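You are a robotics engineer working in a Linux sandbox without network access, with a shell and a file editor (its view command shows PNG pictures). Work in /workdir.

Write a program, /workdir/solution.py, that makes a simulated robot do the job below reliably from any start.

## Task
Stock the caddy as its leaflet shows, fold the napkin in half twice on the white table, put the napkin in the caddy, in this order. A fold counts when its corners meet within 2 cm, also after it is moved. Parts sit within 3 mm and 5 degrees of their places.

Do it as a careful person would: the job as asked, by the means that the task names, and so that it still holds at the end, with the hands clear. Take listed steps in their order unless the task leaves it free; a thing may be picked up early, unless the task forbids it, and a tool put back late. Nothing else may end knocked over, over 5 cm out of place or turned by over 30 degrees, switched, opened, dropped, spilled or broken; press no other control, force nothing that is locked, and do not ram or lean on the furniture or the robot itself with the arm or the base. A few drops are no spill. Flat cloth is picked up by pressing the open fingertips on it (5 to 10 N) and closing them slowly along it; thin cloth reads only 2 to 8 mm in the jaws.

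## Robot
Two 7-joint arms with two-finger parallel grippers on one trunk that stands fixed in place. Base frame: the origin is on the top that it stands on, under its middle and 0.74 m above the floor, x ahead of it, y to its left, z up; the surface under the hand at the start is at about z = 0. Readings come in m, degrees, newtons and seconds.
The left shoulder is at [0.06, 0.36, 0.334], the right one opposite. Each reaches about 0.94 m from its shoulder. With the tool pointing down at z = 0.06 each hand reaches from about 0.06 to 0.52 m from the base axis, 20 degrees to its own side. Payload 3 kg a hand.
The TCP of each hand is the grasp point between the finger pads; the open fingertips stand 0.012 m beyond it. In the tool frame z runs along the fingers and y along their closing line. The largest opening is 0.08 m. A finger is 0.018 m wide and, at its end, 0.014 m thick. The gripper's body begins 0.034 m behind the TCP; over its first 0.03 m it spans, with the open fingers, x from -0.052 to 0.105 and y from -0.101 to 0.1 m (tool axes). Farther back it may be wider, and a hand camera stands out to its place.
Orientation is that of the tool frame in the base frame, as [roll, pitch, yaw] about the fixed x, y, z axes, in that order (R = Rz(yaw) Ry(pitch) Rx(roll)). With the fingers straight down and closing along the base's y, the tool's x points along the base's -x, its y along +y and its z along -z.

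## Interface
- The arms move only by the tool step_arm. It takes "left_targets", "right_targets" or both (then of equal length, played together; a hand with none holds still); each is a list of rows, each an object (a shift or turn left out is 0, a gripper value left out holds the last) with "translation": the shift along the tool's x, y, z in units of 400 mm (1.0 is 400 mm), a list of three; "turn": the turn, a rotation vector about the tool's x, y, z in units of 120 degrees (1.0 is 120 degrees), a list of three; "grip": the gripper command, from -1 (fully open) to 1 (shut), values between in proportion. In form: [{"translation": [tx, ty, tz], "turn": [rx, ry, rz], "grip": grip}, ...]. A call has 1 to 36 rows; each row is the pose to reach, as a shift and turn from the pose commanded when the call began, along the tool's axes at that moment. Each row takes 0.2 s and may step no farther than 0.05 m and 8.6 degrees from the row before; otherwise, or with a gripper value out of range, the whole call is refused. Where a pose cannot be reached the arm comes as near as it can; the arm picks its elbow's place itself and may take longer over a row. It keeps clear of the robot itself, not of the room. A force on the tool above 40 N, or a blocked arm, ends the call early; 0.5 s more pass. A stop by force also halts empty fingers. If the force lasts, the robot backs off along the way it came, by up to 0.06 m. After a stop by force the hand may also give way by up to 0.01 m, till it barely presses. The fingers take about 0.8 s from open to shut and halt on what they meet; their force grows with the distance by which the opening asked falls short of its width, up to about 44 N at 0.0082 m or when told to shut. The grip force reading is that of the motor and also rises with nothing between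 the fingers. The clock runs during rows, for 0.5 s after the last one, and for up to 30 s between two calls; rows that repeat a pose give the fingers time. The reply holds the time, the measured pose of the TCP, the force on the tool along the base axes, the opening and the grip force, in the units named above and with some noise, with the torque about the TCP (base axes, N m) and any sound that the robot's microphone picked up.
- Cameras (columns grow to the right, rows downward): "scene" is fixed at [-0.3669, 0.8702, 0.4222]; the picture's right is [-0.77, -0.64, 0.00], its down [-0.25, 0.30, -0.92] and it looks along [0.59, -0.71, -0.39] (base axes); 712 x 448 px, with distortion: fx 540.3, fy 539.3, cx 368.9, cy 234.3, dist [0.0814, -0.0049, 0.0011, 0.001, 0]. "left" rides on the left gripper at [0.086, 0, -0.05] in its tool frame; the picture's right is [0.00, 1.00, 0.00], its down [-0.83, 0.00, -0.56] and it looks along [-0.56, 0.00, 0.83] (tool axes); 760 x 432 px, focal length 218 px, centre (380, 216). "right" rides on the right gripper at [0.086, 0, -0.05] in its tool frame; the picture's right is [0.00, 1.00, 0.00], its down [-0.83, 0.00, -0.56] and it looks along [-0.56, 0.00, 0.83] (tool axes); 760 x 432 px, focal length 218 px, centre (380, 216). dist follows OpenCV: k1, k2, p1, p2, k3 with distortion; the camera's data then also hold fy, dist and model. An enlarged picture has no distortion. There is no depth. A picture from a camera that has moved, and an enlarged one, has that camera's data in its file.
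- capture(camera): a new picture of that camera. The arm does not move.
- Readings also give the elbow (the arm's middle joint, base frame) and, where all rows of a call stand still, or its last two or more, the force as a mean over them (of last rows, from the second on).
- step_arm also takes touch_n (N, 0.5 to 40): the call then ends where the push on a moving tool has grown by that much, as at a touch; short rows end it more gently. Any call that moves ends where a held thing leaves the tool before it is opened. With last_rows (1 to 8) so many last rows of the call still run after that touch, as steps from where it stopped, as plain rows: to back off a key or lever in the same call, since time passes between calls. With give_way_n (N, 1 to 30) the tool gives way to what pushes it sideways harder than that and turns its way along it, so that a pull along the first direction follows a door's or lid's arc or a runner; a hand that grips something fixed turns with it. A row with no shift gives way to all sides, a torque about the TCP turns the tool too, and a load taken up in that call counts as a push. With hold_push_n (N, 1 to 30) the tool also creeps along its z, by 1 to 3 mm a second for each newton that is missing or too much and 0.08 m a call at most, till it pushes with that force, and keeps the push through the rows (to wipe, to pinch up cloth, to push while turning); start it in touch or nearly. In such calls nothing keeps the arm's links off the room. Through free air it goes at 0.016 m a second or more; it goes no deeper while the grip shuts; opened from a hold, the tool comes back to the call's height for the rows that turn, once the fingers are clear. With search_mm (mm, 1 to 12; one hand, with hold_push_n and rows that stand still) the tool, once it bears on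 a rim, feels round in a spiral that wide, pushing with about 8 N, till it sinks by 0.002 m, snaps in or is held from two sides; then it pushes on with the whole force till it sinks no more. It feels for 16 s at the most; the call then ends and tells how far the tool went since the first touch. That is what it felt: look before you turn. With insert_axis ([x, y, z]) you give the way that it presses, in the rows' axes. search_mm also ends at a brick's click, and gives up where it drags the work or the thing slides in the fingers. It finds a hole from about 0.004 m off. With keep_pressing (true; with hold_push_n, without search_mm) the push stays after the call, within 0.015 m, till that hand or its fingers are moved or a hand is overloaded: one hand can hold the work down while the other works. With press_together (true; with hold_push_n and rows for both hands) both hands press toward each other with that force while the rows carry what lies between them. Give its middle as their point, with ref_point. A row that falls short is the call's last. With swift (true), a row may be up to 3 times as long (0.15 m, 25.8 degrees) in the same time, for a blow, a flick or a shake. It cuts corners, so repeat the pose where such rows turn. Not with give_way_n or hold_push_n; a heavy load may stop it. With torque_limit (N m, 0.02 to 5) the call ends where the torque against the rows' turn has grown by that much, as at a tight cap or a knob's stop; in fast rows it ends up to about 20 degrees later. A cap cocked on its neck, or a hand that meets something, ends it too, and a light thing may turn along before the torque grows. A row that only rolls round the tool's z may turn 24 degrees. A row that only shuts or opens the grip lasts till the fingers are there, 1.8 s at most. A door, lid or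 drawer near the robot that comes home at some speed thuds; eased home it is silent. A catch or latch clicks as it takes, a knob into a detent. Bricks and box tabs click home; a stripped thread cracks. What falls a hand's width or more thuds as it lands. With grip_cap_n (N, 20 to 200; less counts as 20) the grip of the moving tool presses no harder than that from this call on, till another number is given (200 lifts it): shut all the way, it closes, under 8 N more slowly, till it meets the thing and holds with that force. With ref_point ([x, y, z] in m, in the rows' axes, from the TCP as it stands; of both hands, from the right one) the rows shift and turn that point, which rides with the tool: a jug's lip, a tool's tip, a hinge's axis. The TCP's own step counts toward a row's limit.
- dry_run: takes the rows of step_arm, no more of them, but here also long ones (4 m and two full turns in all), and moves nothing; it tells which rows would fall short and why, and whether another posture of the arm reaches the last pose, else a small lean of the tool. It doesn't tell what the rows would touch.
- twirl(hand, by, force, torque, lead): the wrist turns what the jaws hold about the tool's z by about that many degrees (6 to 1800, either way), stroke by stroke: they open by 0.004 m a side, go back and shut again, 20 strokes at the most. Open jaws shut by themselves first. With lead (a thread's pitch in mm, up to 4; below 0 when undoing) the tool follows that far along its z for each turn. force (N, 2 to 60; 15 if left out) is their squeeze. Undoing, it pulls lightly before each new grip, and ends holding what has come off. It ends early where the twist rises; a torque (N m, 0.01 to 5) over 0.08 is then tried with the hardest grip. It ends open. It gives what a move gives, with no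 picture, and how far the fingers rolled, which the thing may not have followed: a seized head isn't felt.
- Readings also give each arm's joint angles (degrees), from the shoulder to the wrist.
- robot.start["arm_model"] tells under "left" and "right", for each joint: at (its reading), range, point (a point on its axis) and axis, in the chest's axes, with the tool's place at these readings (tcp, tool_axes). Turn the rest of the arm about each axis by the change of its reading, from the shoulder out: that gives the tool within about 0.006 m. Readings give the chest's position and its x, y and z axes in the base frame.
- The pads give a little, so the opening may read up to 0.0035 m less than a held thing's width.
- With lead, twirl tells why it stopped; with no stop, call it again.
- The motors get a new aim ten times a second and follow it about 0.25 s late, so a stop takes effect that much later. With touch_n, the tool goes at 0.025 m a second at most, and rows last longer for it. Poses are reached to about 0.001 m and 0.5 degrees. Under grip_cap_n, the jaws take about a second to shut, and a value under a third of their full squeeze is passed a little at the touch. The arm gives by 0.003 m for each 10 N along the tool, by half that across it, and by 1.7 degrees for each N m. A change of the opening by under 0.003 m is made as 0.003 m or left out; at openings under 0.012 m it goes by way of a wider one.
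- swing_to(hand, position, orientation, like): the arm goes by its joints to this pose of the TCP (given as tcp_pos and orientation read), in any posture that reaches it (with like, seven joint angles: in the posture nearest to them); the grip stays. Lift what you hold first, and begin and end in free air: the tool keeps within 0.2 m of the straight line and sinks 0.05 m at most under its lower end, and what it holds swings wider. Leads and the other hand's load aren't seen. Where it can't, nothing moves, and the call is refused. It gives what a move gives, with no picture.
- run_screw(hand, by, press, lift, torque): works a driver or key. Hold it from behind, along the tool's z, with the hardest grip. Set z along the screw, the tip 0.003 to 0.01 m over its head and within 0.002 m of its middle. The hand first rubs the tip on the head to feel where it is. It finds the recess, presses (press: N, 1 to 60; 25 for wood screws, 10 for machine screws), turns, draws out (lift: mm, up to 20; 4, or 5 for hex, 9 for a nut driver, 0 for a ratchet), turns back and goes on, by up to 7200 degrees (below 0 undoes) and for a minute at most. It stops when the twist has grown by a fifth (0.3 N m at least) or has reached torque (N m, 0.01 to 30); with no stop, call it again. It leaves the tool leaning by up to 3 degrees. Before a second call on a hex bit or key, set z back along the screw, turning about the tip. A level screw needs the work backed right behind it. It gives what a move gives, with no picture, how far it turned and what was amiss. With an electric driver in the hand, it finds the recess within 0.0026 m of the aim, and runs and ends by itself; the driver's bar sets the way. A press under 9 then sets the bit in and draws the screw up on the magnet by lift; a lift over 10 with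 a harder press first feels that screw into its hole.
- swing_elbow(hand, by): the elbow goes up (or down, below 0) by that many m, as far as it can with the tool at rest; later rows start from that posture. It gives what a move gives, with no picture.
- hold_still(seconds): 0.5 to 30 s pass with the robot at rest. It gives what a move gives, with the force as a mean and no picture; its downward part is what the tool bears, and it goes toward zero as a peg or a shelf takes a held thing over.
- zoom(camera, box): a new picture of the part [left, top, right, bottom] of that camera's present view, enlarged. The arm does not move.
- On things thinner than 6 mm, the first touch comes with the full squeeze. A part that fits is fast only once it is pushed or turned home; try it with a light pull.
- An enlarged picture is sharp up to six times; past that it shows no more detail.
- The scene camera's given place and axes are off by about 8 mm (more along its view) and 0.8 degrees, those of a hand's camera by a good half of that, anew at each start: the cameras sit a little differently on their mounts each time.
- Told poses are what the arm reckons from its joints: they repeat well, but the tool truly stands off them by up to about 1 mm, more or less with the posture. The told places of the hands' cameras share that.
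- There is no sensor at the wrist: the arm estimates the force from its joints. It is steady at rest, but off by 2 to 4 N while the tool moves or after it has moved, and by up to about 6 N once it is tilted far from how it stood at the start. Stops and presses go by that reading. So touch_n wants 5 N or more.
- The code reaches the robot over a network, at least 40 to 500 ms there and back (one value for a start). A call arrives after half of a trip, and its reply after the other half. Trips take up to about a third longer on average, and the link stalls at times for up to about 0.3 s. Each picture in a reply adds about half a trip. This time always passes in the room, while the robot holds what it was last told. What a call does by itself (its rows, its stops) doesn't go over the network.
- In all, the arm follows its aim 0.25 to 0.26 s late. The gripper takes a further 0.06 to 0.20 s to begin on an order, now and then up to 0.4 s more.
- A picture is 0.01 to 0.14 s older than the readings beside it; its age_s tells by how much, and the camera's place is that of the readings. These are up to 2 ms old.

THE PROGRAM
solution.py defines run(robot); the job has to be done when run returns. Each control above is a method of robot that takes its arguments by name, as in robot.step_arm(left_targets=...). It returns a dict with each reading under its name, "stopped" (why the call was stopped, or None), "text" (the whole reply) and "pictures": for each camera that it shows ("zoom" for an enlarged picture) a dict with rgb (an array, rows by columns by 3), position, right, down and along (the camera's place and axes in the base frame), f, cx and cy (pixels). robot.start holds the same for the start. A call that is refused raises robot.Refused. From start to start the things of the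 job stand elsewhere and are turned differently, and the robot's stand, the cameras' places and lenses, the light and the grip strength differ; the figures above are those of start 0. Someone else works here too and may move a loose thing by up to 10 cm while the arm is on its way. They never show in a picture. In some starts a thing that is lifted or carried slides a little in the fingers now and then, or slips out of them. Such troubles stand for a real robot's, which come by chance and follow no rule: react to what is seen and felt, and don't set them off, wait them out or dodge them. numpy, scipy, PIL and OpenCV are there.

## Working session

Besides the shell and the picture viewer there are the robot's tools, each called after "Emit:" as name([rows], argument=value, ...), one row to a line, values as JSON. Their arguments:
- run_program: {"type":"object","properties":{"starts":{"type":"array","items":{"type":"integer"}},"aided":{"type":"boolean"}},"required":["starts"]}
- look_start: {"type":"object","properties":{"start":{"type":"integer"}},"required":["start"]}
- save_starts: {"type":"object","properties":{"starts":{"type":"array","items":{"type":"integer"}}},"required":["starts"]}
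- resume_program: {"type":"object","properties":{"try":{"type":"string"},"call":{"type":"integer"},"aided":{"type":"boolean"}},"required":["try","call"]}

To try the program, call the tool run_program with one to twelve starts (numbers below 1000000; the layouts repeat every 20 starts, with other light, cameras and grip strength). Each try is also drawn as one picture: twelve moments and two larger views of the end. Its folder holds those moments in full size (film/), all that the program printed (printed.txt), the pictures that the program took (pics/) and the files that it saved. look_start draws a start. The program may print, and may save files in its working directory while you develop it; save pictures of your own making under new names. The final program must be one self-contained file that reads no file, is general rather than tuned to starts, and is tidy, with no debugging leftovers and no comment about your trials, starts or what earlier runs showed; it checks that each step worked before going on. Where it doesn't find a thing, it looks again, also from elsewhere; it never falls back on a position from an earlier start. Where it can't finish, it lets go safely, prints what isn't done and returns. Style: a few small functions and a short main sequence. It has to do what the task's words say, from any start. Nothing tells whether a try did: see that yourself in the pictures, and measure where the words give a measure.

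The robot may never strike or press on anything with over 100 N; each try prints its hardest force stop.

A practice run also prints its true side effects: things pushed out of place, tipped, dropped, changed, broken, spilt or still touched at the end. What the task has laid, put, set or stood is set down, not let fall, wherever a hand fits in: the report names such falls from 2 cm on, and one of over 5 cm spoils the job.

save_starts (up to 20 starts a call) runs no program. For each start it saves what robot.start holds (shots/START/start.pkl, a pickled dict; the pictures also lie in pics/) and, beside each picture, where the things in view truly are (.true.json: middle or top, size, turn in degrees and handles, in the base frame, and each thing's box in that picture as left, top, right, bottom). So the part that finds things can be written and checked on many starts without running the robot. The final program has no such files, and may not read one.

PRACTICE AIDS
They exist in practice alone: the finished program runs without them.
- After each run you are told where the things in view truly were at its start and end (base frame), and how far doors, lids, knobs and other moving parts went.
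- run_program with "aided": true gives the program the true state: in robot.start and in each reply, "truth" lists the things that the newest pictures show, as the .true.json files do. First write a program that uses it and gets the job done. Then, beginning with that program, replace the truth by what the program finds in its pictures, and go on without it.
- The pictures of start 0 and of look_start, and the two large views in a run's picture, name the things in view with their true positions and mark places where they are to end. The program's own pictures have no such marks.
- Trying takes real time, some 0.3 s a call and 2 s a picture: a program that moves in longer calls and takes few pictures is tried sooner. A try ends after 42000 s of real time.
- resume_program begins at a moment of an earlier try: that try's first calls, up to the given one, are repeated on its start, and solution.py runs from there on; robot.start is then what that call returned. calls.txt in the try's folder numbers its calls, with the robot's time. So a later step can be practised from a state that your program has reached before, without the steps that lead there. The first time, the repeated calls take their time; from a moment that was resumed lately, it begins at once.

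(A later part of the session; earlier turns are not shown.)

Emit:
run_program(starts=[102,103,104,105,106,107,108,109,110,111,112,113], aided=true)

```text
start 102: the program ran to its end; ended at 1028 s after 563 calls; force stops 1, the hardest at 40 N; side effects: none; picture: runs/116_start102/film.png
truly, at the start (base frame, m): white salt shaker middle [0.402, -0.447, 0.04], turned 90.0 degrees; black pepper shaker middle [0.402, -0.52, 0.04], turned 90.0 degrees; hot sauce bottle middle [0.402, -0.593, 0.064], turned -90.0 degrees; honey pot middle [0.328, -0.56, 0.031], turned 90.0 degrees; honey pot lid middle [0.328, -0.48, 0.021], turned 90.0 degrees; steel shaker cap middle [0.254, -0.447, 0.014], turned 90.0 degrees; steel shaker cap middle [0.254, -0.52, 0.014], turned 90.0 degrees; black sauce cap middle [0.254, -0.593, 0.015], turned 90.0 degrees; napkin middle [0.411, -0.239, 0.024], its own corners [[0.364, -0.354, 0.004], [0.411, -0.261, 0.001], [0.502, -0.132, 0.001], [0.342, -0.228, 0.006]], 22% lying open; white table top [0.365, -0.085, 0.0], turned -90.0 degrees; caddy top [0.328, -0.52, 0.006], turned -90.0 degrees; wooden table caddy middle [0.357, -0.52, 0.011], turned -90.0 degrees; leaflet middle [0.632, 0.228, 0.133], turned -94.0 degrees
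truly, at the end (base frame, m): white salt shaker middle [0.477, -0.433, 0.04], turned 91.0 degrees; black pepper shaker middle [0.478, -0.49, 0.04], turned 90.0 degrees; hot sauce bottle middle [0.478, -0.549, 0.064], turned -90.0 degrees; honey pot middle [0.477, -0.607, 0.031], turned 90.0 degrees; honey pot lid middle [0.477, -0.608, 0.065], turned 90.0 degrees; steel shaker cap middle [0.478, -0.49, 0.073], turned -82.0 degrees; steel shaker cap middle [0.477, -0.433, 0.072], turned 94.0 degrees; black sauce cap middle [0.478, -0.549, 0.115], turned 90.0 degrees; napkin middle [0.312, -0.513, 0.009], its own corners [[0.378, -0.422, 0.01], [0.376, -0.419, 0.009], [0.375, -0.428, 0.02], [0.373, -0.42, 0.013]], 26% lying open; white table top [0.365, -0.085, 0.0], turned -90.0 degrees; caddy top [0.328, -0.52, 0.006], turned -90.0 degrees; wooden table caddy middle [0.357, -0.52, 0.011], turned -90.0 degrees; blue shorts middle [0.334, 0.352, 0.04], its own corners (two of the hem, then the upper outer ends) [[0.391, 0.168, 0.034], [0.407, 0.186, 0.042], [0.487, 0.3, 0.033], [0.487, 0.289, 0.042]], the middle of its top edge [0.495, 0.48, 0.048], 33% lying open; folded beige shorts middle [0.346, 0.325, 0.024], turned -89.0 degrees; folded grey shorts middle [0.338, 0.322, 0.008], turned -91.0 degrees; leaflet middle [0.632, 0.228, 0.133], turned -94.0 degrees

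start 103: the program ran to its end; ended at 805 s after 374 calls; force stops 0; side effects: none; picture: runs/116_start103/film.png
truly, at the start (base frame, m): white salt shaker middle [0.402, -0.447, 0.04], turned 90.0 degrees; black pepper shaker middle [0.402, -0.52, 0.04], turned 90.0 degrees; hot sauce bottle middle [0.402, -0.593, 0.064], turned -90.0 degrees; honey pot middle [0.328, -0.56, 0.031], turned 90.0 degrees; honey pot lid middle [0.328, -0.48, 0.021], turned 90.0 degrees; steel shaker cap middle [0.254, -0.447, 0.014], turned 90.0 degrees; steel shaker cap middle [0.254, -0.52, 0.014], turned 90.0 degrees; black sauce cap middle [0.254, -0.593, 0.015], turned 90.0 degrees; napkin middle [0.411, -0.239, 0.024], its own corners [[0.364, -0.354, 0.004], [0.411, -0.261, 0.001], [0.502, -0.132, 0.001], [0.342, -0.228, 0.006]], 22% lying open; white table top [0.365, -0.085, 0.0], turned -90.0 degrees; caddy top [0.328, -0.52, 0.006], turned -90.0 degrees; wooden table caddy middle [0.357, -0.52, 0.011], turned -90.0 degrees; leaflet middle [0.643, 0.222, 0.133], turned -90.0 degrees
truly, at the end (base frame, m): white salt shaker middle [0.478, -0.431, 0.04], turned 91.0 degrees; black pepper shaker middle [0.479, -0.49, 0.04], turned 89.0 degrees; hot sauce bottle middle [0.479, -0.548, 0.064], turned -90.0 degrees; honey pot middle [0.479, -0.606, 0.031], turned 90.0 degrees; honey pot lid middle [0.479, -0.607, 0.065], turned 90.0 degrees; steel shaker cap middle [0.478, -0.431, 0.072], turned 90.0 degrees; steel shaker cap middle [0.479, -0.49, 0.072], turned 87.0 degrees; black sauce cap middle [0.479, -0.548, 0.115], turned 91.0 degrees; napkin middle [0.312, -0.513, 0.009], its own corners [[0.376, -0.431, 0.02], [0.375, -0.418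, 0.007], [0.375, -0.422, 0.008], [0.376, -0.423, 0.016]], 26% lying open; white table top [0.365, -0.085, 0.0], turned -90.0 degrees; caddy top [0.329, -0.52, 0.006], turned -90.0 degrees; wooden table caddy middle [0.358, -0.519, 0.011], turned -90.0 degrees; blue shorts middle [0.334, 0.352, 0.04], its own corners (two of the hem, then the upper outer ends) [[0.391, 0.168, 0.034], [0.407, 0.186, 0.042], [0.487, 0.3, 0.033], [0.487, 0.289, 0.042]], the middle of its top edge [0.495, 0.48, 0.048], 33% lying open; folded beige shorts middle [0.346, 0.325, 0.024], turned -89.0 degrees; folded grey shorts middle [0.338, 0.322, 0.008], turned -91.0 degrees; leaflet middle [0.643, 0.222, 0.133], turned -90.0 degrees

start 104: the program ran to its end; ended at 653 s after 335 calls; force stops 0; side effects: none; picture: runs/116_start104/film.png
truly, at the start (base frame, m): white salt shaker middle [0.402, -0.447, 0.04], turned 90.0 degrees; black pepper shaker middle [0.402, -0.52, 0.04], turned 90.0 degrees; hot sauce bottle middle [0.402, -0.593, 0.064], turned -90.0 degrees; honey pot middle [0.328, -0.56, 0.031], turned 90.0 degrees; honey pot lid middle [0.328, -0.48, 0.021], turned 90.0 degrees; steel shaker cap middle [0.254, -0.447, 0.014], turned 90.0 degrees; steel shaker cap middle [0.254, -0.52, 0.014], turned 90.0 degrees; black sauce cap middle [0.254, -0.593, 0.015], turned 90.0 degrees; napkin middle [0.411, -0.239, 0.024], its own corners [[0.364, -0.354, 0.004], [0.411, -0.261, 0.001], [0.502, -0.132, 0.001], [0.342, -0.228, 0.006]], 22% lying open; white table top [0.365, -0.085, 0.0], turned -90.0 degrees; caddy top [0.328, -0.52, 0.006], turned -90.0 degrees; wooden table caddy middle [0.357, -0.52, 0.011], turned -90.0 degrees; leaflet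 middle [0.649, 0.197, 0.133], turned -92.0 degrees
truly, at the end (base frame, m): white salt shaker middle [0.478, -0.433, 0.04], turned 91.0 degrees; black pepper shaker middle [0.478, -0.49, 0.04], turned 90.0 degrees; hot sauce bottle middle [0.477, -0.548, 0.064], turned -89.0 degrees; honey pot middle [0.478, -0.607, 0.031], turned 90.0 degrees; honey pot lid middle [0.479, -0.608, 0.065], turned 90.0 degrees; steel shaker cap middle [0.478, -0.433, 0.072], turned 90.0 degrees; steel shaker cap middle [0.478, -0.49, 0.072], turned 89.0 degrees; black sauce cap middle [0.477, -0.548, 0.115], turned 91.0 degrees; napkin middle [0.311, -0.514, 0.01], its own corners [[0.376, -0.432, 0.019], [0.375, -0.423, 0.007], [0.375, -0.423, 0.008], [0.374, -0.426, 0.018]], 26% lying open; white table top [0.365, -0.085, 0.0], turned -90.0 degrees; caddy top [0.329, -0.52, 0.006], turned -90.0 degrees; wooden table caddy middle [0.358, -0.52, 0.011], turned -90.0 degrees; blue shorts middle [0.334, 0.352, 0.04], its own corners (two of the hem, then the upper outer ends) [[0.391, 0.168, 0.034], [0.407, 0.186, 0.042], [0.487, 0.3, 0.033], [0.487, 0.289, 0.042]], the middle of its top edge [0.495, 0.48, 0.048], 33% lying open; folded beige shorts middle [0.346, 0.325, 0.024], turned -89.0 degrees; folded grey shorts middle [0.338, 0.322, 0.008], turned -91.0 degrees; leaflet middle [0.649, 0.197, 0.133], turned -92.0 degrees

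start 105: the program ran to its end; ended at 1028 s after 537 calls; force stops 0; side effects: none; picture: runs/116_start105/film.png
truly, at the start (base frame, m): white salt shaker middle [0.402, -0.447, 0.04], turned 90.0 degrees; black pepper shaker middle [0.402, -0.52, 0.04], turned 90.0 degrees; hot sauce bottle middle [0.402, -0.593, 0.064], turned -90.0 degrees; honey pot middle [0.328, -0.56, 0.031], turned 90.0 degrees; honey pot lid middle [0.328, -0.48, 0.021], turned 90.0 degrees; steel shaker cap middle [0.254, -0.447, 0.014], turned 90.0 degrees; steel shaker cap middle [0.254, -0.52, 0.014], turned 90.0 degrees; black sauce cap middle [0.254, -0.593, 0.015], turned 90.0 degrees; napkin middle [0.411, -0.239, 0.024], its own corners [[0.364, -0.354, 0.004], [0.411, -0.261, 0.001], [0.502, -0.132, 0.001], [0.342, -0.228, 0.006]], 22% lying open; white table top [0.365, -0.085, 0.0], turned -90.0 degrees; caddy top [0.328, -0.52, 0.006], turned -90.0 degrees; wooden table caddy middle [0.357, -0.52, 0.011], turned -90.0 degrees; leaflet middle [0.651, 0.173, 0.133], turned -89.0 degrees
truly, at the end (base frame, m): white salt shaker middle [0.478, -0.433, 0.04], turned 90.0 degrees; black pepper shaker middle [0.478, -0.49, 0.04], turned 90.0 degrees; hot sauce bottle middle [0.478, -0.549, 0.064], turned -89.0 degrees; honey pot middle [0.479, -0.607, 0.031], turned 90.0 degrees; honey pot lid middle [0.48, -0.607, 0.065], turned 96.0 degrees; steel shaker cap middle [0.478, -0.433, 0.072], turned 90.0 degrees; steel shaker cap middle [0.478, -0.49, 0.072], turned 87.0 degrees; black sauce cap middle [0.478, -0.549, 0.115], turned 103.0 degrees; napkin middle [0.311, -0.518, 0.01], its own corners [[0.37, -0.432, 0.019], [0.374, -0.422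, 0.007], [0.375, -0.421, 0.008], [0.363, -0.432, 0.018]], 26% lying open; white table top [0.365, -0.085, 0.0], turned -90.0 degrees; caddy top [0.329, -0.52, 0.006], turned -90.0 degrees; wooden table caddy middle [0.358, -0.52, 0.011], turned -90.0 degrees; blue shorts middle [0.334, 0.352, 0.04], its own corners (two of the hem, then the upper outer ends) [[0.391, 0.168, 0.034], [0.407, 0.186, 0.042], [0.487, 0.3, 0.033], [0.487, 0.289, 0.042]], the middle of its top edge [0.495, 0.48, 0.048], 33% lying open; folded beige shorts middle [0.346, 0.325, 0.024], turned -89.0 degrees; folded grey shorts middle [0.338, 0.322, 0.008], turned -91.0 degrees; leaflet middle [0.651, 0.173, 0.133], turned -89.0 degrees

start 106: the program ran to its end; ended at 888 s after 424 calls; force stops 0; side effects: none; picture: runs/116_start106/film.png
truly, at the start (base frame, m): white salt shaker middle [0.402, -0.447, 0.04], turned 90.0 degrees; black pepper shaker middle [0.402, -0.52, 0.04], turned 90.0 degrees; hot sauce bottle middle [0.402, -0.593, 0.064], turned -90.0 degrees; honey pot middle [0.328, -0.56, 0.031], turned 90.0 degrees; honey pot lid middle [0.328, -0.48, 0.021], turned 90.0 degrees; steel shaker cap middle [0.254, -0.447, 0.014], turned 90.0 degrees; steel shaker cap middle [0.254, -0.52, 0.014], turned 90.0 degrees; black sauce cap middle [0.254, -0.593, 0.015], turned 90.0 degrees; napkin middle [0.411, -0.239, 0.024], its own corners [[0.364, -0.354, 0.004], [0.411, -0.261, 0.001], [0.502, -0.132, 0.001], [0.342, -0.228, 0.006]], 22% lying open; white table top [0.365, -0.085, 0.0], turned -90.0 degrees; caddy top [0.328, -0.52, 0.006], turned -90.0 degrees; wooden table caddy middle [0.357, -0.52, 0.011], turned -90.0 degrees; leaflet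 middle [0.67, 0.295, 0.133], turned -87.0 degrees
truly, at the end (base frame, m): white salt shaker middle [0.477, -0.432, 0.04], turned 90.0 degrees; black pepper shaker middle [0.478, -0.491, 0.04], turned 91.0 degrees; hot sauce bottle middle [0.643, -0.472, 0.019], turned -36.0 degrees; honey pot middle [0.477, -0.607, 0.031], turned 91.0 degrees; honey pot lid middle [0.477, -0.607, 0.065], turned 90.0 degrees; steel shaker cap middle [0.477, -0.432, 0.072], turned 91.0 degrees; steel shaker cap middle [0.478, -0.491, 0.072], turned 90.0 degrees; black sauce cap middle [0.673, -0.43, 0.019], turned 144.0 degrees; napkin middle [0.318, -0.519, 0.009], its own corners [[0.386, -0.428, 0.016], [0.39, -0.445, 0.007], [0.392, -0.444, 0.008], [0.383, -0.419, 0.007]], 26% lying open; white table top [0.365, -0.085, 0.0], turned -90.0 degrees; caddy top [0.328, -0.52, 0.006], turned -90.0 degrees; wooden table caddy middle [0.357, -0.52, 0.011], turned -90.0 degrees; blue shorts middle [0.334, 0.352, 0.04], its own corners (two of the hem, then the upper outer ends) [[0.391, 0.168, 0.034], [0.407, 0.186, 0.042], [0.487, 0.3, 0.033], [0.487, 0.289, 0.042]], the middle of its top edge [0.495, 0.48, 0.048], 33% lying open; folded beige shorts middle [0.346, 0.325, 0.024], turned -89.0 degrees; folded grey shorts middle [0.338, 0.322, 0.008], turned -91.0 degrees; leaflet middle [0.67, 0.295, 0.133], turned -87.0 degrees

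start 107: the program ran to its end; ended at 1405 s after 701 calls; force stops 0; side effects: tc napkin is still touched; picture: runs/116_start107/film.png
truly, at the start (base frame, m): white salt shaker middle [0.402, -0.447, 0.04], turned 90.0 degrees; black pepper shaker middle [0.402, -0.52, 0.04], turned 90.0 degrees; hot sauce bottle middle [0.402, -0.593, 0.064], turned -90.0 degrees; honey pot middle [0.328, -0.56, 0.031], turned 90.0 degrees; honey pot lid middle [0.328, -0.48, 0.021], turned 90.0 degrees; steel shaker cap middle [0.254, -0.447, 0.014], turned 90.0 degrees; steel shaker cap middle [0.254, -0.52, 0.014], turned 90.0 degrees; black sauce cap middle [0.254, -0.593, 0.015], turned 90.0 degrees; napkin middle [0.411, -0.239, 0.024], its own corners [[0.364, -0.354, 0.004], [0.411, -0.261, 0.001], [0.502, -0.132, 0.001], [0.342, -0.228, 0.006]], 22% lying open; white table top [0.365, -0.085, 0.0], turned -90.0 degrees; caddy top [0.328, -0.52, 0.006], turned -90.0 degrees; wooden table caddy middle [0.357, -0.52, 0.011], turned -90.0 degrees; leaflet middle [0.639, 0.263, 0.133], turned -93.0 degrees
truly, at the end (base frame, m): white salt shaker middle [0.477, -0.432, 0.04], turned 93.0 degrees; black pepper shaker middle [0.479, -0.491, 0.04], turned 90.0 degrees; hot sauce bottle middle [0.477, -0.549, 0.064], turned -95.0 degrees; steel shaker cap middle [0.477, -0.432, 0.072], turned 93.0 degrees; steel shaker cap middle [0.479, -0.491, 0.072], turned 89.0 degrees; napkin middle [0.346, -0.175, 0.006], its own corners [[0.259, -0.018, 0.013], [0.518, -0.168, 0.0], [0.431, -0.369, 0.003], [0.264, -0.164, 0.001]], 52% lying open; white table top [0.365, -0.085, 0.0], turned -90.0 degrees; caddy top [0.329, -0.52, 0.006], turned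 -90.0 degrees; wooden table caddy middle [0.358, -0.52, 0.011], turned -90.0 degrees; folded beige shorts middle [0.346, 0.325, 0.024], turned -89.0 degrees; folded grey shorts middle [0.338, 0.322, 0.008], turned -91.0 degrees; blue shorts middle [0.334, 0.352, 0.04], its own corners (two of the hem, then the upper outer ends) [[0.391, 0.168, 0.034], [0.407, 0.186, 0.042], [0.487, 0.3, 0.033], [0.487, 0.289, 0.042]], the middle of its top edge [0.495, 0.48, 0.048], 33% lying open

start 108: the program ran to its end; ended at 719 s after 364 calls; force stops 0; side effects: none; picture: runs/116_start108/film.png
truly, at the start (base frame, m): white salt shaker middle [0.402, -0.447, 0.04], turned 90.0 degrees; black pepper shaker middle [0.402, -0.52, 0.04], turned 90.0 degrees; hot sauce bottle middle [0.402, -0.593, 0.064], turned -90.0 degrees; honey pot middle [0.328, -0.56, 0.031], turned 90.0 degrees; honey pot lid middle [0.328, -0.48, 0.021], turned 90.0 degrees; steel shaker cap middle [0.254, -0.447, 0.014], turned 90.0 degrees; steel shaker cap middle [0.254, -0.52, 0.014], turned 90.0 degrees; black sauce cap middle [0.254, -0.593, 0.015], turned 90.0 degrees; napkin middle [0.411, -0.239, 0.024], its own corners [[0.364, -0.354, 0.004], [0.411, -0.261, 0.001], [0.502, -0.132, 0.001], [0.342, -0.228, 0.006]], 22% lying open; white table top [0.365, -0.085, 0.0], turned -90.0 degrees; caddy top [0.328, -0.52, 0.006], turned -90.0 degrees; leaflet middle [0.66, 0.186, 0.133], turned -88.0 degrees; wooden table caddy middle [0.357, -0.52, 0.011], turned -90.0 degrees
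truly, at the end (base frame, m): white salt shaker middle [0.478, -0.434, 0.04], turned 90.0 degrees; black pepper shaker middle [0.478, -0.492, 0.04], turned 90.0 degrees; hot sauce bottle middle [0.478, -0.549, 0.064], turned -91.0 degrees; honey pot middle [0.477, -0.608, 0.031], turned 93.0 degrees; honey pot lid middle [0.477, -0.609, 0.065], turned 90.0 degrees; steel shaker cap middle [0.478, -0.434, 0.072], turned 90.0 degrees; steel shaker cap middle [0.478, -0.492, 0.072], turned 90.0 degrees; black sauce cap middle [0.478, -0.549, 0.115], turned 90.0 degrees; napkin middle [0.311, -0.517, 0.009], its own corners [[0.381, -0.435, 0.02], [0.373, -0.434, 0.021], [0.377, -0.426, 0.008], [0.375, -0.428, 0.007]], 26% lying open; white table top [0.365, -0.085, 0.0], turned -90.0 degrees; caddy top [0.328, -0.52, 0.006], turned -90.0 degrees; wooden table caddy middle [0.357, -0.52, 0.011], turned -90.0 degrees; blue shorts middle [0.334, 0.352, 0.04], its own corners (two of the hem, then the upper outer ends) [[0.391, 0.168, 0.034], [0.407, 0.186, 0.042], [0.487, 0.3, 0.033], [0.487, 0.289, 0.042]], the middle of its top edge [0.495, 0.48, 0.048], 33% lying open; folded beige shorts middle [0.346, 0.325, 0.024], turned -89.0 degrees; folded grey shorts middle [0.338, 0.322, 0.008], turned -91.0 degrees; leaflet middle [0.66, 0.186, 0.133], turned -88.0 degrees

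start 109: the program ran to its end; ended at 1403 s after 600 calls; force stops 0; side effects: tc napkin is still touched; picture: runs/116_start109/film.png
truly, at the start (base frame, m): white salt shaker middle [0.402, -0.447, 0.04], turned 90.0 degrees; black pepper shaker middle [0.402, -0.52, 0.04], turned 90.0 degrees; hot sauce bottle middle [0.402, -0.593, 0.064], turned -90.0 degrees; honey pot middle [0.328, -0.56, 0.031], turned 90.0 degrees; honey pot lid middle [0.328, -0.48, 0.021], turned 90.0 degrees; steel shaker cap middle [0.254, -0.447, 0.014], turned 90.0 degrees; steel shaker cap middle [0.254, -0.52, 0.014], turned 90.0 degrees; black sauce cap middle [0.254, -0.593, 0.015], turned 90.0 degrees; napkin middle [0.411, -0.239, 0.024], its own corners [[0.364, -0.354, 0.004], [0.411, -0.261, 0.001], [0.502, -0.132, 0.001], [0.342, -0.228, 0.006]], 22% lying open; white table top [0.365, -0.085, 0.0], turned -90.0 degrees; caddy top [0.328, -0.52, 0.006], turned -90.0 degrees; wooden table caddy middle [0.357, -0.52, 0.011], turned -90.0 degrees; leaflet middle [0.626, 0.28, 0.133], turned -89.0 degrees
truly, at the end (base frame, m): white salt shaker middle [0.478, -0.433, 0.04], turned 90.0 degrees; black pepper shaker middle [0.478, -0.49, 0.04], turned 91.0 degrees; hot sauce bottle middle [0.477, -0.549, 0.064], turned -91.0 degrees; honey pot middle [0.478, -0.608, 0.031], turned 91.0 degrees; honey pot lid middle [0.477, -0.608, 0.065], turned 89.0 degrees; steel shaker cap middle [0.478, -0.433, 0.072], turned 90.0 degrees; steel shaker cap middle [0.478, -0.49, 0.072], turned 90.0 degrees; black sauce cap middle [0.477, -0.549, 0.115], turned 107.0 degrees; napkin middle [0.43, -0.096, 0.298], its own corners [[0.494, -0.062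, 0.238], [0.333, 0.076, 0.301], [0.396, -0.124, 0.132], [0.553, -0.215, 0.353]], 33% lying open; white table top [0.365, -0.085, 0.0], turned -90.0 degrees; caddy top [0.329, -0.52, 0.006], turned -90.0 degrees; blue shorts middle [0.334, 0.352, 0.04], its own corners (two of the hem, then the upper outer ends) [[0.391, 0.168, 0.034], [0.407, 0.186, 0.042], [0.487, 0.3, 0.033], [0.487, 0.289, 0.042]], the middle of its top edge [0.495, 0.48, 0.048], 33% lying open; folded beige shorts middle [0.346, 0.325, 0.024], turned -89.0 degrees

start 110: the program ran to its end; ended at 721 s after 343 calls; force stops 0; side effects: none; picture: runs/116_start110/film.png
truly, at the start (base frame, m): white salt shaker middle [0.402, -0.447, 0.04], turned 90.0 degrees; black pepper shaker middle [0.402, -0.52, 0.04], turned 90.0 degrees; hot sauce bottle middle [0.402, -0.593, 0.064], turned -90.0 degrees; honey pot middle [0.328, -0.56, 0.031], turned 90.0 degrees; honey pot lid middle [0.328, -0.48, 0.021], turned 90.0 degrees; steel shaker cap middle [0.254, -0.447, 0.014], turned 90.0 degrees; steel shaker cap middle [0.254, -0.52, 0.014], turned 90.0 degrees; napkin middle [0.411, -0.239, 0.024], its own corners [[0.364, -0.354, 0.004], [0.411, -0.261, 0.001], [0.502, -0.132, 0.001], [0.342, -0.228, 0.006]], 22% lying open; white table top [0.365, -0.085, 0.0], turned -90.0 degrees; caddy top [0.328, -0.52, 0.006], turned -90.0 degrees; wooden table caddy middle [0.357, -0.52, 0.011], turned -90.0 degrees; leaflet middle [0.64, 0.301, 0.133], turned -91.0 degrees
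truly, at the end (base frame, m): white salt shaker middle [0.478, -0.433, 0.04], turned 90.0 degrees; black pepper shaker middle [0.478, -0.49, 0.04], turned 90.0 degrees; hot sauce bottle middle [0.478, -0.549, 0.064], turned -89.0 degrees; honey pot middle [0.479, -0.607, 0.031], turned 91.0 degrees; honey pot lid middle [0.48, -0.607, 0.065], turned 90.0 degrees; steel shaker cap middle [0.478, -0.433, 0.072], turned 90.0 degrees; steel shaker cap middle [0.478, -0.49, 0.072], turned 87.0 degrees; black sauce cap middle [0.478, -0.549, 0.115], turned 91.0 degrees; napkin middle [0.312, -0.514, 0.009], its own corners [[0.376, -0.429, 0.018], [0.373, -0.421, 0.018], [0.376, -0.421, 0.011], [0.374, -0.422, 0.01]], 26% lying open; white table top [0.365, -0.085, 0.0], turned -90.0 degrees; caddy top [0.329, -0.52, 0.006], turned -90.0 degrees; wooden table caddy middle [0.358, -0.52, 0.011], turned -90.0 degrees; blue shorts middle [0.334, 0.352, 0.04], its own corners (two of the hem, then the upper outer ends) [[0.391, 0.168, 0.034], [0.407, 0.186, 0.042], [0.487, 0.3, 0.033], [0.487, 0.289, 0.042]], the middle of its top edge [0.495, 0.48, 0.048], 33% lying open; folded beige shorts middle [0.346, 0.325, 0.024], turned -89.0 degrees; folded grey shorts middle [0.338, 0.322, 0.008], turned -91.0 degrees; leaflet middle [0.64, 0.301, 0.133], turned -91.0 degrees

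start 111: the program ran to its end; ended at 863 s after 388 calls; force stops 0; side effects: none; picture: runs/116_start111/film.png
truly, at the start (base frame, m): white salt shaker middle [0.402, -0.447, 0.04], turned 90.0 degrees; black pepper shaker middle [0.402, -0.52, 0.04], turned 90.0 degrees; hot sauce bottle middle [0.402, -0.593, 0.064], turned -90.0 degrees; honey pot middle [0.328, -0.56, 0.031], turned 90.0 degrees; honey pot lid middle [0.328, -0.48, 0.021], turned 90.0 degrees; steel shaker cap middle [0.254, -0.447, 0.014], turned 90.0 degrees; steel shaker cap middle [0.254, -0.52, 0.014], turned 90.0 degrees; black sauce cap middle [0.254, -0.593, 0.015], turned 90.0 degrees; napkin middle [0.411, -0.239, 0.024], its own corners [[0.363, -0.354, 0.004], [0.411, -0.261, 0.001], [0.502, -0.132, 0.001], [0.342, -0.228, 0.006]], 22% lying open; white table top [0.365, -0.085, 0.0], turned -90.0 degrees; caddy top [0.328, -0.52, 0.006], turned -90.0 degrees; wooden table caddy middle [0.357, -0.52, 0.011], turned -90.0 degrees; leaflet middle [0.65, 0.236, 0.133], turned -101.0 degrees
truly, at the end (base frame, m): white salt shaker middle [0.478, -0.434, 0.04], turned 90.0 degrees; black pepper shaker middle [0.478, -0.49, 0.04], turned 91.0 degrees; hot sauce bottle middle [0.477, -0.548, 0.064], turned -90.0 degrees; honey pot middle [0.478, -0.607, 0.031], turned 90.0 degrees; honey pot lid middle [0.478, -0.606, 0.065], turned 90.0 degrees; steel shaker cap middle [0.478, -0.434, 0.072], turned 90.0 degrees; steel shaker cap middle [0.478, -0.49, 0.072], turned 88.0 degrees; black sauce cap middle [0.477, -0.548, 0.115], turned 89.0 degrees; napkin middle [0.314, -0.517, 0.01], its own corners [[0.384, -0.421, 0.01], [0.365, -0.427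, 0.009], [0.375, -0.433, 0.019], [0.376, -0.422, 0.007]], 26% lying open; white table top [0.365, -0.085, 0.0], turned -90.0 degrees; caddy top [0.328, -0.52, 0.006], turned -90.0 degrees; wooden table caddy middle [0.357, -0.52, 0.011], turned -90.0 degrees; blue shorts middle [0.334, 0.352, 0.04], its own corners (two of the hem, then the upper outer ends) [[0.391, 0.168, 0.034], [0.407, 0.186, 0.042], [0.487, 0.3, 0.033], [0.487, 0.289, 0.042]], the middle of its top edge [0.495, 0.479, 0.048], 33% lying open; folded beige shorts middle [0.346, 0.325, 0.024], turned -89.0 degrees; folded grey shorts middle [0.338, 0.322, 0.008], turned -91.0 degrees; leaflet middle [0.65, 0.236, 0.133], turned -101.0 degrees

start 112: the program ran to its end; ended at 569 s after 313 calls; force stops 0; side effects: none; picture: runs/116_start112/film.png
truly, at the start (base frame, m): white salt shaker middle [0.402, -0.447, 0.04], turned 90.0 degrees; black pepper shaker middle [0.402, -0.52, 0.04], turned 90.0 degrees; hot sauce bottle middle [0.402, -0.593, 0.064], turned -90.0 degrees; honey pot middle [0.328, -0.56, 0.031], turned 90.0 degrees; honey pot lid middle [0.328, -0.48, 0.021], turned 90.0 degrees; steel shaker cap middle [0.254, -0.447, 0.014], turned 90.0 degrees; steel shaker cap middle [0.254, -0.52, 0.014], turned 90.0 degrees; black sauce cap middle [0.254, -0.593, 0.015], turned 90.0 degrees; napkin middle [0.411, -0.239, 0.024], its own corners [[0.364, -0.354, 0.004], [0.411, -0.261, 0.001], [0.502, -0.132, 0.001], [0.342, -0.228, 0.006]], 22% lying open; white table top [0.365, -0.085, 0.0], turned -90.0 degrees; caddy top [0.328, -0.52, 0.006], turned -90.0 degrees; leaflet middle [0.625, 0.179, 0.133], turned -93.0 degrees; wooden table caddy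 middle [0.357, -0.52, 0.011], turned -90.0 degrees
truly, at the end (base frame, m): white salt shaker middle [0.478, -0.432, 0.04], turned 90.0 degrees; black pepper shaker middle [0.478, -0.49, 0.04], turned 89.0 degrees; hot sauce bottle middle [0.478, -0.549, 0.064], turned -89.0 degrees; honey pot middle [0.478, -0.606, 0.031], turned 90.0 degrees; honey pot lid middle [0.479, -0.606, 0.065], turned 90.0 degrees; steel shaker cap middle [0.478, -0.432, 0.072], turned 90.0 degrees; steel shaker cap middle [0.478, -0.49, 0.072], turned 88.0 degrees; black sauce cap middle [0.478, -0.549, 0.115], turned 90.0 degrees; napkin middle [0.313, -0.514, 0.009], its own corners [[0.379, -0.432, 0.017], [0.372, -0.423, 0.024], [0.378, -0.426, 0.016], [0.374, -0.423, 0.015]], 26% lying open; white table top [0.365, -0.085, 0.0], turned -90.0 degrees; caddy top [0.329, -0.52, 0.006], turned -90.0 degrees; wooden table caddy middle [0.358, -0.52, 0.011], turned -90.0 degrees; blue shorts middle [0.334, 0.352, 0.04], its own corners (two of the hem, then the upper outer ends) [[0.391, 0.168, 0.034], [0.407, 0.186, 0.042], [0.487, 0.3, 0.033], [0.487, 0.289, 0.042]], the middle of its top edge [0.495, 0.48, 0.048], 33% lying open; folded beige shorts middle [0.346, 0.325, 0.024], turned -89.0 degrees; folded grey shorts middle [0.338, 0.322, 0.008], turned -91.0 degrees; leaflet middle [0.625, 0.179, 0.133], turned -93.0 degrees

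start 113: the program ran to its end; ended at 569 s after 307 calls; force stops 0; side effects: none; picture: runs/116_start113/film.png
truly, at the start (base frame, m): white salt shaker middle [0.402, -0.447, 0.04], turned 90.0 degrees; black pepper shaker middle [0.402, -0.52, 0.04], turned 90.0 degrees; hot sauce bottle middle [0.402, -0.593, 0.064], turned -90.0 degrees; honey pot middle [0.328, -0.56, 0.031], turned 90.0 degrees; honey pot lid middle [0.328, -0.48, 0.021], turned 90.0 degrees; steel shaker cap middle [0.254, -0.447, 0.014], turned 90.0 degrees; steel shaker cap middle [0.254, -0.52, 0.014], turned 90.0 degrees; black sauce cap middle [0.254, -0.593, 0.015], turned 90.0 degrees; napkin middle [0.411, -0.239, 0.024], its own corners [[0.364, -0.354, 0.004], [0.411, -0.261, 0.001], [0.502, -0.132, 0.001], [0.342, -0.228, 0.006]], 22% lying open; white table top [0.365, -0.085, 0.0], turned -90.0 degrees; caddy top [0.328, -0.52, 0.006], turned -90.0 degrees; wooden table caddy middle [0.357, -0.52, 0.011], turned -90.0 degrees; leaflet middle [0.671, 0.192, 0.133], turned -86.0 degrees
truly, at the end (base frame, m): white salt shaker middle [0.477, -0.432, 0.04], turned 91.0 degrees; black pepper shaker middle [0.478, -0.491, 0.04], turned 89.0 degrees; hot sauce bottle middle [0.478, -0.549, 0.064], turned -90.0 degrees; honey pot middle [0.477, -0.607, 0.031], turned 90.0 degrees; honey pot lid middle [0.478, -0.607, 0.065], turned 90.0 degrees; steel shaker cap middle [0.477, -0.432, 0.072], turned 91.0 degrees; steel shaker cap middle [0.478, -0.491, 0.072], turned 87.0 degrees; black sauce cap middle [0.478, -0.549, 0.115], turned 90.0 degrees; napkin middle [0.312, -0.522, 0.01], its own corners [[0.373, -0.441, 0.019], [0.371, -0.431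, 0.018], [0.378, -0.427, 0.013], [0.376, -0.43, 0.009]], 26% lying open; white table top [0.365, -0.085, 0.0], turned -90.0 degrees; caddy top [0.328, -0.52, 0.006], turned -90.0 degrees; wooden table caddy middle [0.357, -0.52, 0.011], turned -90.0 degrees; blue shorts middle [0.334, 0.352, 0.04], its own corners (two of the hem, then the upper outer ends) [[0.391, 0.168, 0.034], [0.407, 0.186, 0.042], [0.487, 0.3, 0.033], [0.487, 0.289, 0.042]], the middle of its top edge [0.495, 0.48, 0.048], 33% lying open; folded beige shorts middle [0.346, 0.325, 0.024], turned -89.0 degrees; folded grey shorts middle [0.338, 0.322, 0.008], turned -91.0 degrees; leaflet middle [0.671, 0.192, 0.133], turned -86.0 degrees
```

```bash
cd /workdir; for s in 102 103 104 105 106 107 108 109 110 111 112 113; do echo "== $s"; grep -E "TROUBLE|GAPS TRAY|MOUNT|TIME|Done|Not done|EXC|real" runs/116_start$s/printed.txt | cut -c1-150; done
```

```text
== 102
TROUBLE the salt cap slid in the fingers
TROUBLE a move ended early: stopped in row 8 (right hand): the held thing left the tool; the commanded pose is now the measured one
TROUBLE the salt cap does not go into its place
MOUNT [0.00395, -0.0007, 0.00036, 0.00307, 0.00041, -0.00055] 427.2
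TROUBLE the napkin is not between the fingers
TROUBLE the fingers have caught more than one ply
   GAPS TRAY {'01': 3, '02': 12, '03': 6, '12': 14, '13': 5, '23': 10}
TIME 1027.6
Done: the caddy is stocked and the folded napkin lies in it.
real 3286.6431345939636 22:53:46
== 103
MOUNT [0.0018, -0.00609, 0.00562, 0.00749, -0.00687, -0.00341] 302.5
TROUBLE the napkin is not between the fingers
   GAPS TRAY {'01': 18, '02': 15, '03': 8, '12': 4, '13': 10, '23': 8}
TIME 804.5
Done: the caddy is stocked and the folded napkin lies in it.
real 2640.2101011276245 22:42:59
== 104
MOUNT [0.00135, 0.00264, 0.00051, 0.00841, 0.00658, 0.003] 265.6
   GAPS TRAY {'01': 15, '02': 14, '03': 6, '12': 1, '13': 11, '23': 10}
TIME 653.1
Done: the caddy is stocked and the folded napkin lies in it.
real 2004.4883685112 22:31:47
== 105
MOUNT [-0.00169, -0.00511, 0.00102, 0.00611, -0.00298, -0.0033] 242.5
TROUBLE the fingers have caught more than one ply
TROUBLE the fingers have caught more than one ply
TROUBLE the fingers have caught more than one ply
TROUBLE the napkin cannot be handled where it lies
TROUBLE the napkin cannot be handled where it lies
TROUBLE the fingers have caught more than one ply
TROUBLE the napkin is not between the fingers
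TROUBLE the napkin cannot be handled where it lies
TROUBLE the fingers have caught more than one ply
TROUBLE the fingers have caught more than one ply
   GAPS TRAY {'01': 16, '02': 16, '03': 7, '12': 1, '13': 18, '23': 19}
TIME 1027.9
Done: the caddy is stocked and the folded napkin lies in it.
real 3955.214207649231 23:04:54
== 106
TROUBLE a move ended early: stopped in row 10 (right hand): the held thing left the tool; the commanded pose is now the measured one
MOUNT [0.00179, -0.00396, -0.00383, -0.00381, 0.00152, 0.00168] 309.7
TROUBLE the napkin is not between the fingers
TROUBLE the napkin is not between the fingers
   GAPS TRAY {'01': 19, '02': 18, '03': 13, '12': 2, '13': 26, '23': 26}
TIME 887.7
Done: the caddy is stocked and the folded napkin lies in it.
real 2838.662209749222 22:45:45
== 107
TROUBLE a move ended early: stopped in row 6 (right hand): the held thing left the tool; the commanded pose is now the measured one
MOUNT [0.00719, -0.0033, 0.00822, 0.01223, -0.00085, 0.00122] 269.9
TROUBLE the fingers have caught more than one ply
TROUBLE the napkin cannot be handled where it lies
TROUBLE swing_to was refused: it found no way there; nothing moved
TROUBLE a move ended early: out of reach
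TROUBLE the fingers have caught more than one ply
TROUBLE a move ended early: out of reach
EXC RuntimeError('cap') [('run', 1434), ('main', 1498), ('run', 1400), ('serve_napkin', 1382), ('fold_napkin', 1346), ('g', 1503), ('spread', 1231), (
real 5130.426724910736 23:23:56
== 108
TROUBLE a move ended early: stopped in row 5 (right hand): the held thing left the tool; the commanded pose is now the measured one
MOUNT [0.00079, -0.00283, 0.00203, 0.00182, 0.00115, 0.00095] 306.9
   GAPS TRAY {'01': 8, '02': 15, '03': 15, '12': 15, '13': 15, '23': 3}
TIME 718.6
Done: the caddy is stocked and the folded napkin lies in it.
real 2288.087677717209 22:37:07
== 109
TROUBLE the honey pot lid does not go into its place
MOUNT [0.0011, 0.00089, 0.00514, -0.01171, 0.00024, 0.00071] 414.0
TROUBLE the fingers have caught more than one ply
TROUBLE the napkin cannot be handled where it lies
TROUBLE the fingers have caught more than one ply
TROUBLE the napkin cannot be handled where it lies
TROUBLE a move ended early: out of reach
TROUBLE the napkin does not lie straight
TROUBLE the napkin cannot be handled where it lies
EXC RuntimeError('cap') [('run', 1434), ('main', 1498), ('run', 1400), ('serve_napkin', 1382), ('fold_napkin', 1346), ('g', 1503), ('spread', 1236), (
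real 4682.727861166 23:17:01
== 110
MOUNT [0.0008, 0.00052, 0.00203, 0.00687, -0.0116, -0.00457] 288.2
TROUBLE the fingers have caught more than one ply
   GAPS TRAY {'01': 8, '02': 10, '03': 10, '12': 7, '13': 8, '23': 2}
TIME 720.6
Done: the caddy is stocked and the folded napkin lies in it.
real 2363.15603017807 22:38:16
== 111
MOUNT [0.00292, -0.00288, 0.00019, -0.00557, -0.0009, -0.00013] 305.8
TROUBLE the fingers have caught more than one ply
TROUBLE the napkin cannot be handled where it lies
TROUBLE the fingers have caught more than one ply
   GAPS TRAY {'01': 19, '02': 17, '03': 8, '12': 15, '13': 12, '23': 16}
TIME 861.8
Done: the caddy is stocked and the folded napkin lies in it.
real 3022.8044288158417 22:48:48
== 112
MOUNT [0.00089, -0.00103, 0.00554, 0.01131, 0.00015, 0.00053] 250.7
   GAPS TRAY {'01': 13, '02': 6, '03': 10, '12': 10, '13': 9, '23': 5}
TIME 568.7
Done: the caddy is stocked and the folded napkin lies in it.
real 1817.2110426425934 22:28:43
== 113
MOUNT [0.00403, -0.00211, 0.00218, 0.00415, -0.00103, 0.00011] 250.4
TROUBLE the fingers have caught more than one ply
   GAPS TRAY {'01': 10, '02': 16, '03': 15, '12': 9, '13': 10, '23': 5}
TIME 568.6
Done: the caddy is stocked and the folded napkin lies in it.
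real 1857.4720137119293 22:29:22
```

View /workdir/runs/116_start106/film.png

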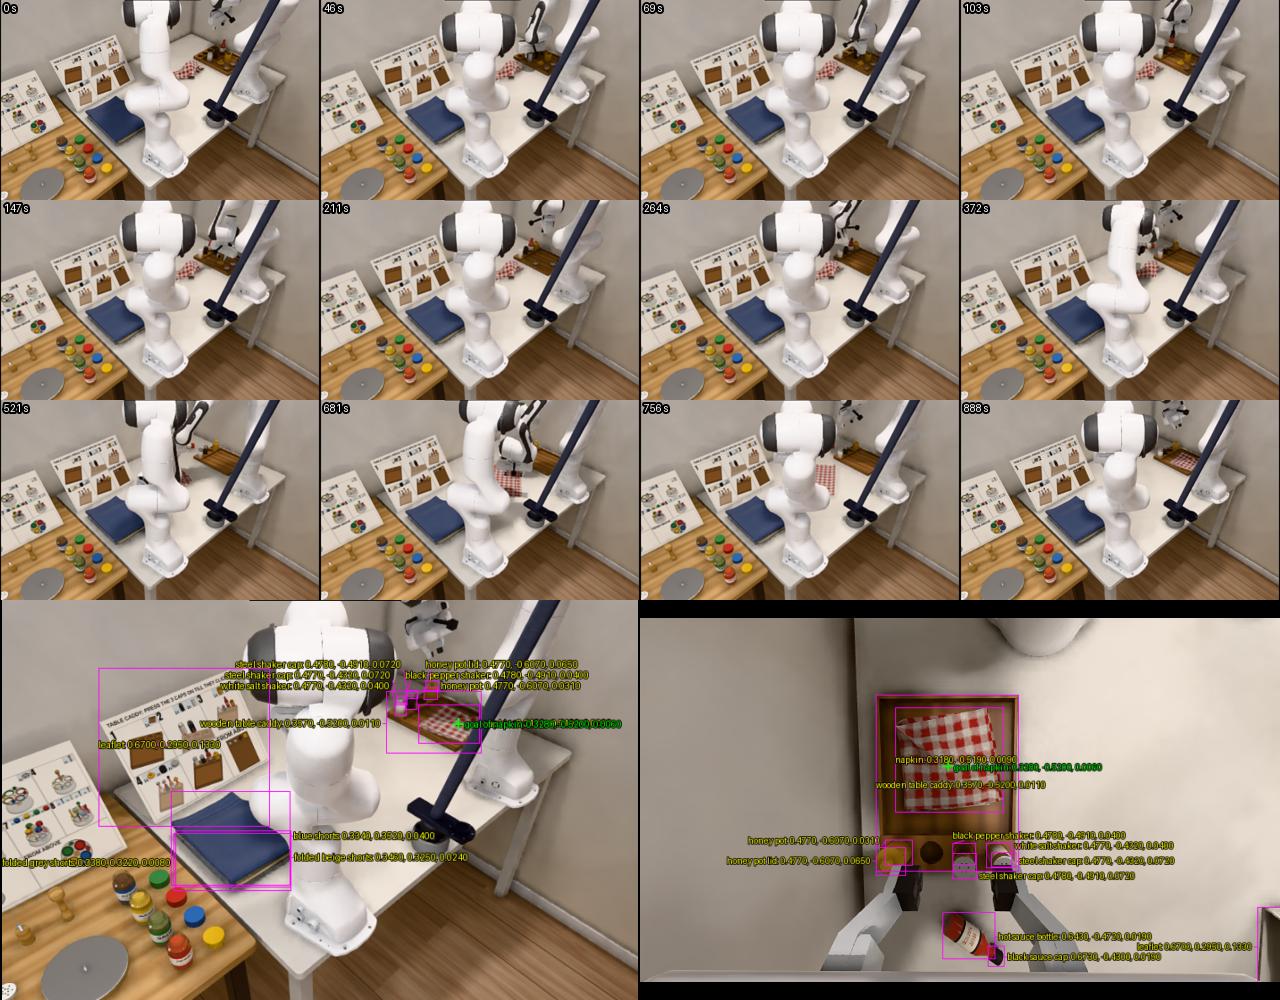

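```bash
cd /workdir && cat u15.py; python3 u15.py 116 106 "hot sauce bottle" | head -40; head -60 runs/116_start106/printed.txt | cut -c1-170
```

```text
from an import *
d=f'runs/{sys.argv[1]}_start{sys.argv[2]}'; L=pickle.load(open(d+'/log.pkl','rb')); name=sys.argv[3]
last=None
for i,(n,kw,now) in enumerate(L):
    t=[t for t in now.get('truth') or [] if t['name']==name]
    if t:
        c=(t[0]['centre'],t[0]['tilt'])
        if c!=last: print(i+1,now['time_s'],n,c)
        last=c; lasti=i+1
print(lasti)
1 2.6 swing_to ([0.402, -0.593, 0.064], 0)
59 99.4 step_arm ([0.403, -0.592, 0.064], 0)
60 102.0 step_arm ([0.476, -0.548, 0.111], 0)
61 103.4 step_arm ([0.477, -0.549, 0.09], 0)
63 107.5 step_arm ([0.477, -0.549, 0.064], 0)
141 238.3 step_arm ([0.478, -0.549, 0.064], 0)
158 271.4 step_arm ([0.478, -0.549, 0.063], 0)
159 273.5 step_arm ([0.478, -0.549, 0.064], 0)
178 306.4 step_arm ([0.479, -0.55, 0.064], 1)
179 308.5 step_arm ([0.481, -0.549, 0.065], 4)
180 309.7 step_arm ([0.483, -0.545, 0.123], 5)
181 309.7 zoom ([0.484, -0.545, 0.123], 5)
182 311.9 step_arm ([0.505, -0.546, 0.169], 5)
183 314.2 swing_to ([0.485, -0.183, 0.243], 29)
184 314.2 zoom ([0.486, -0.183, 0.243], 29)
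185 316.8 swing_to ([0.5, -0.473, 0.187], 0)
186 320.0 swing_to ([0.5, -0.473, 0.188], 0)
193 333.0 step_arm ([0.5, -0.473, 0.187], 0)
194 336.0 swing_to ([0.5, -0.472, 0.187], 0)
195 338.1 swing_to ([0.487, -0.183, 0.243], 27)
196 338.1 zoom ([0.487, -0.183, 0.242], 27)
197 340.8 swing_to ([0.5, -0.473, 0.187], 0)
206 363.9 swing_to ([0.643, -0.472, 0.019], 90)
424
     search 0.33     search 0.04     search 0.34     search 0.24     search 0.48     search 0.40     search 0.59     search 0.54     search 0.59salt shaker 21.1
     sighted [0.3 0.4] 0.46/0.46
     sighted [0.3 0.4] 0.43/0.43
     lowered [0 0] 0.0
     sighted [-0.2  0.7] 0.45/0.45
pepper shaker 55.2
     sighted [0.9 0.3] 0.45/0.45
     sighted [-0.   0.5] 0.39/0.39
     lowered [0 0] -0.1
     sighted [-0.4 -0.2] 0.47/0.47
sauce bottle 82.3
     sighted [ 0.6 -0.3] 0.53/0.53
     sighted [-0.1  0.2] 0.25/0.25
     lowered [0 0] -0.1
     sighted [-1.   1.1] 0.27/0.27
honey pot 109.9
     sighted [ 0.8 -0.9] 0.37/0.37
     sighted [-0.2 -0.2] 0.57/0.57
     lowered [0 0] 0.3
     sighted [-0.2  0.2] 0.53/0.53
honey pot lid 136.0
     sighted [ 0.7 -0.9] 0.56/0.56
     sighted [0.  0.7] 0.62/0.62
     lowered [0 0] -0.7
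     sighted [0.3 0.2] 0.50/0.50
salt cap 162.4
     sighted [0.8 1. ] 0.40/0.40
     sighted [1.1 0. ] 0.69/0.69
TROUBLE a move ended early: stopped in row 10 (right hand): the held thing left the tool; the commanded pose is now the measured one
     search 0.64     search 0.61     search 0.64     search 0.23salt cap 211.1
     sighted [1.2 0.5] 0.45/0.45
     sighted [ 0.3 -0.2] 0.76/0.76
     lowered [0 0] 1.3
     sighted [0.4 0. ] 0.56/0.56
pepper cap 241.7
     sighted [1.9 0.2] 0.52/0.52
     sighted [-0.1  0.3] 0.76/0.76
     lowered [0 0] 1.7
     sighted [ 0.1 -0.3] 0.60/0.60
sauce cap 274.7
     sighted [ 2.1 -0.7] 0.32/0.32
     sighted [-0.5  0.3] 0.64/0.64
     lowered [0 0] 1.0
     sighted [1.3 2. ] 0.21/0.27
MOUNT [0.00179, -0.00396, -0.00383, -0.00381, 0.00152, 0.00168] 309.7
   T spread [[-153, -157], [-57, -116], [95, -76], [-89, -47]] z [4 1 1 6] open 0.22 top 0.069
   A0.14 314.2
   pinch ('left', [90, -106], 34, 0, 0.0, 14) 329
TROUBLE the napkin is not between the fingers
   T spread [[-153, -152], [-57, -116], [94, -101], [-96, -57]] z [4 1 1 1] open 0.22 top 0.062
   A0.14 338.1
   pinch ('left', [154, -152], -232, 0, 0.0, 17) 354
TROUBLE the napkin is not between the fingers
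   T spread [[-153, -152], [-57, -116], [94, -101], [-96, -57]] z [4 1 1 1] open 0.22 top 0.062
   A0.21 366.1
   pinch ('left', [44, -78], -165, 0, 0.0019, 21) 383
   T spread [[123, -7], [92, 35], [92, 169], [69, 159]] z [ 1  3  1 12] open 0.29 top 0.09
   A0.32 397.6
   pinch ('right', [137, 53], 15, 0, 0.0022, 19) 410
   taut 0.263 [-4, 5]
```

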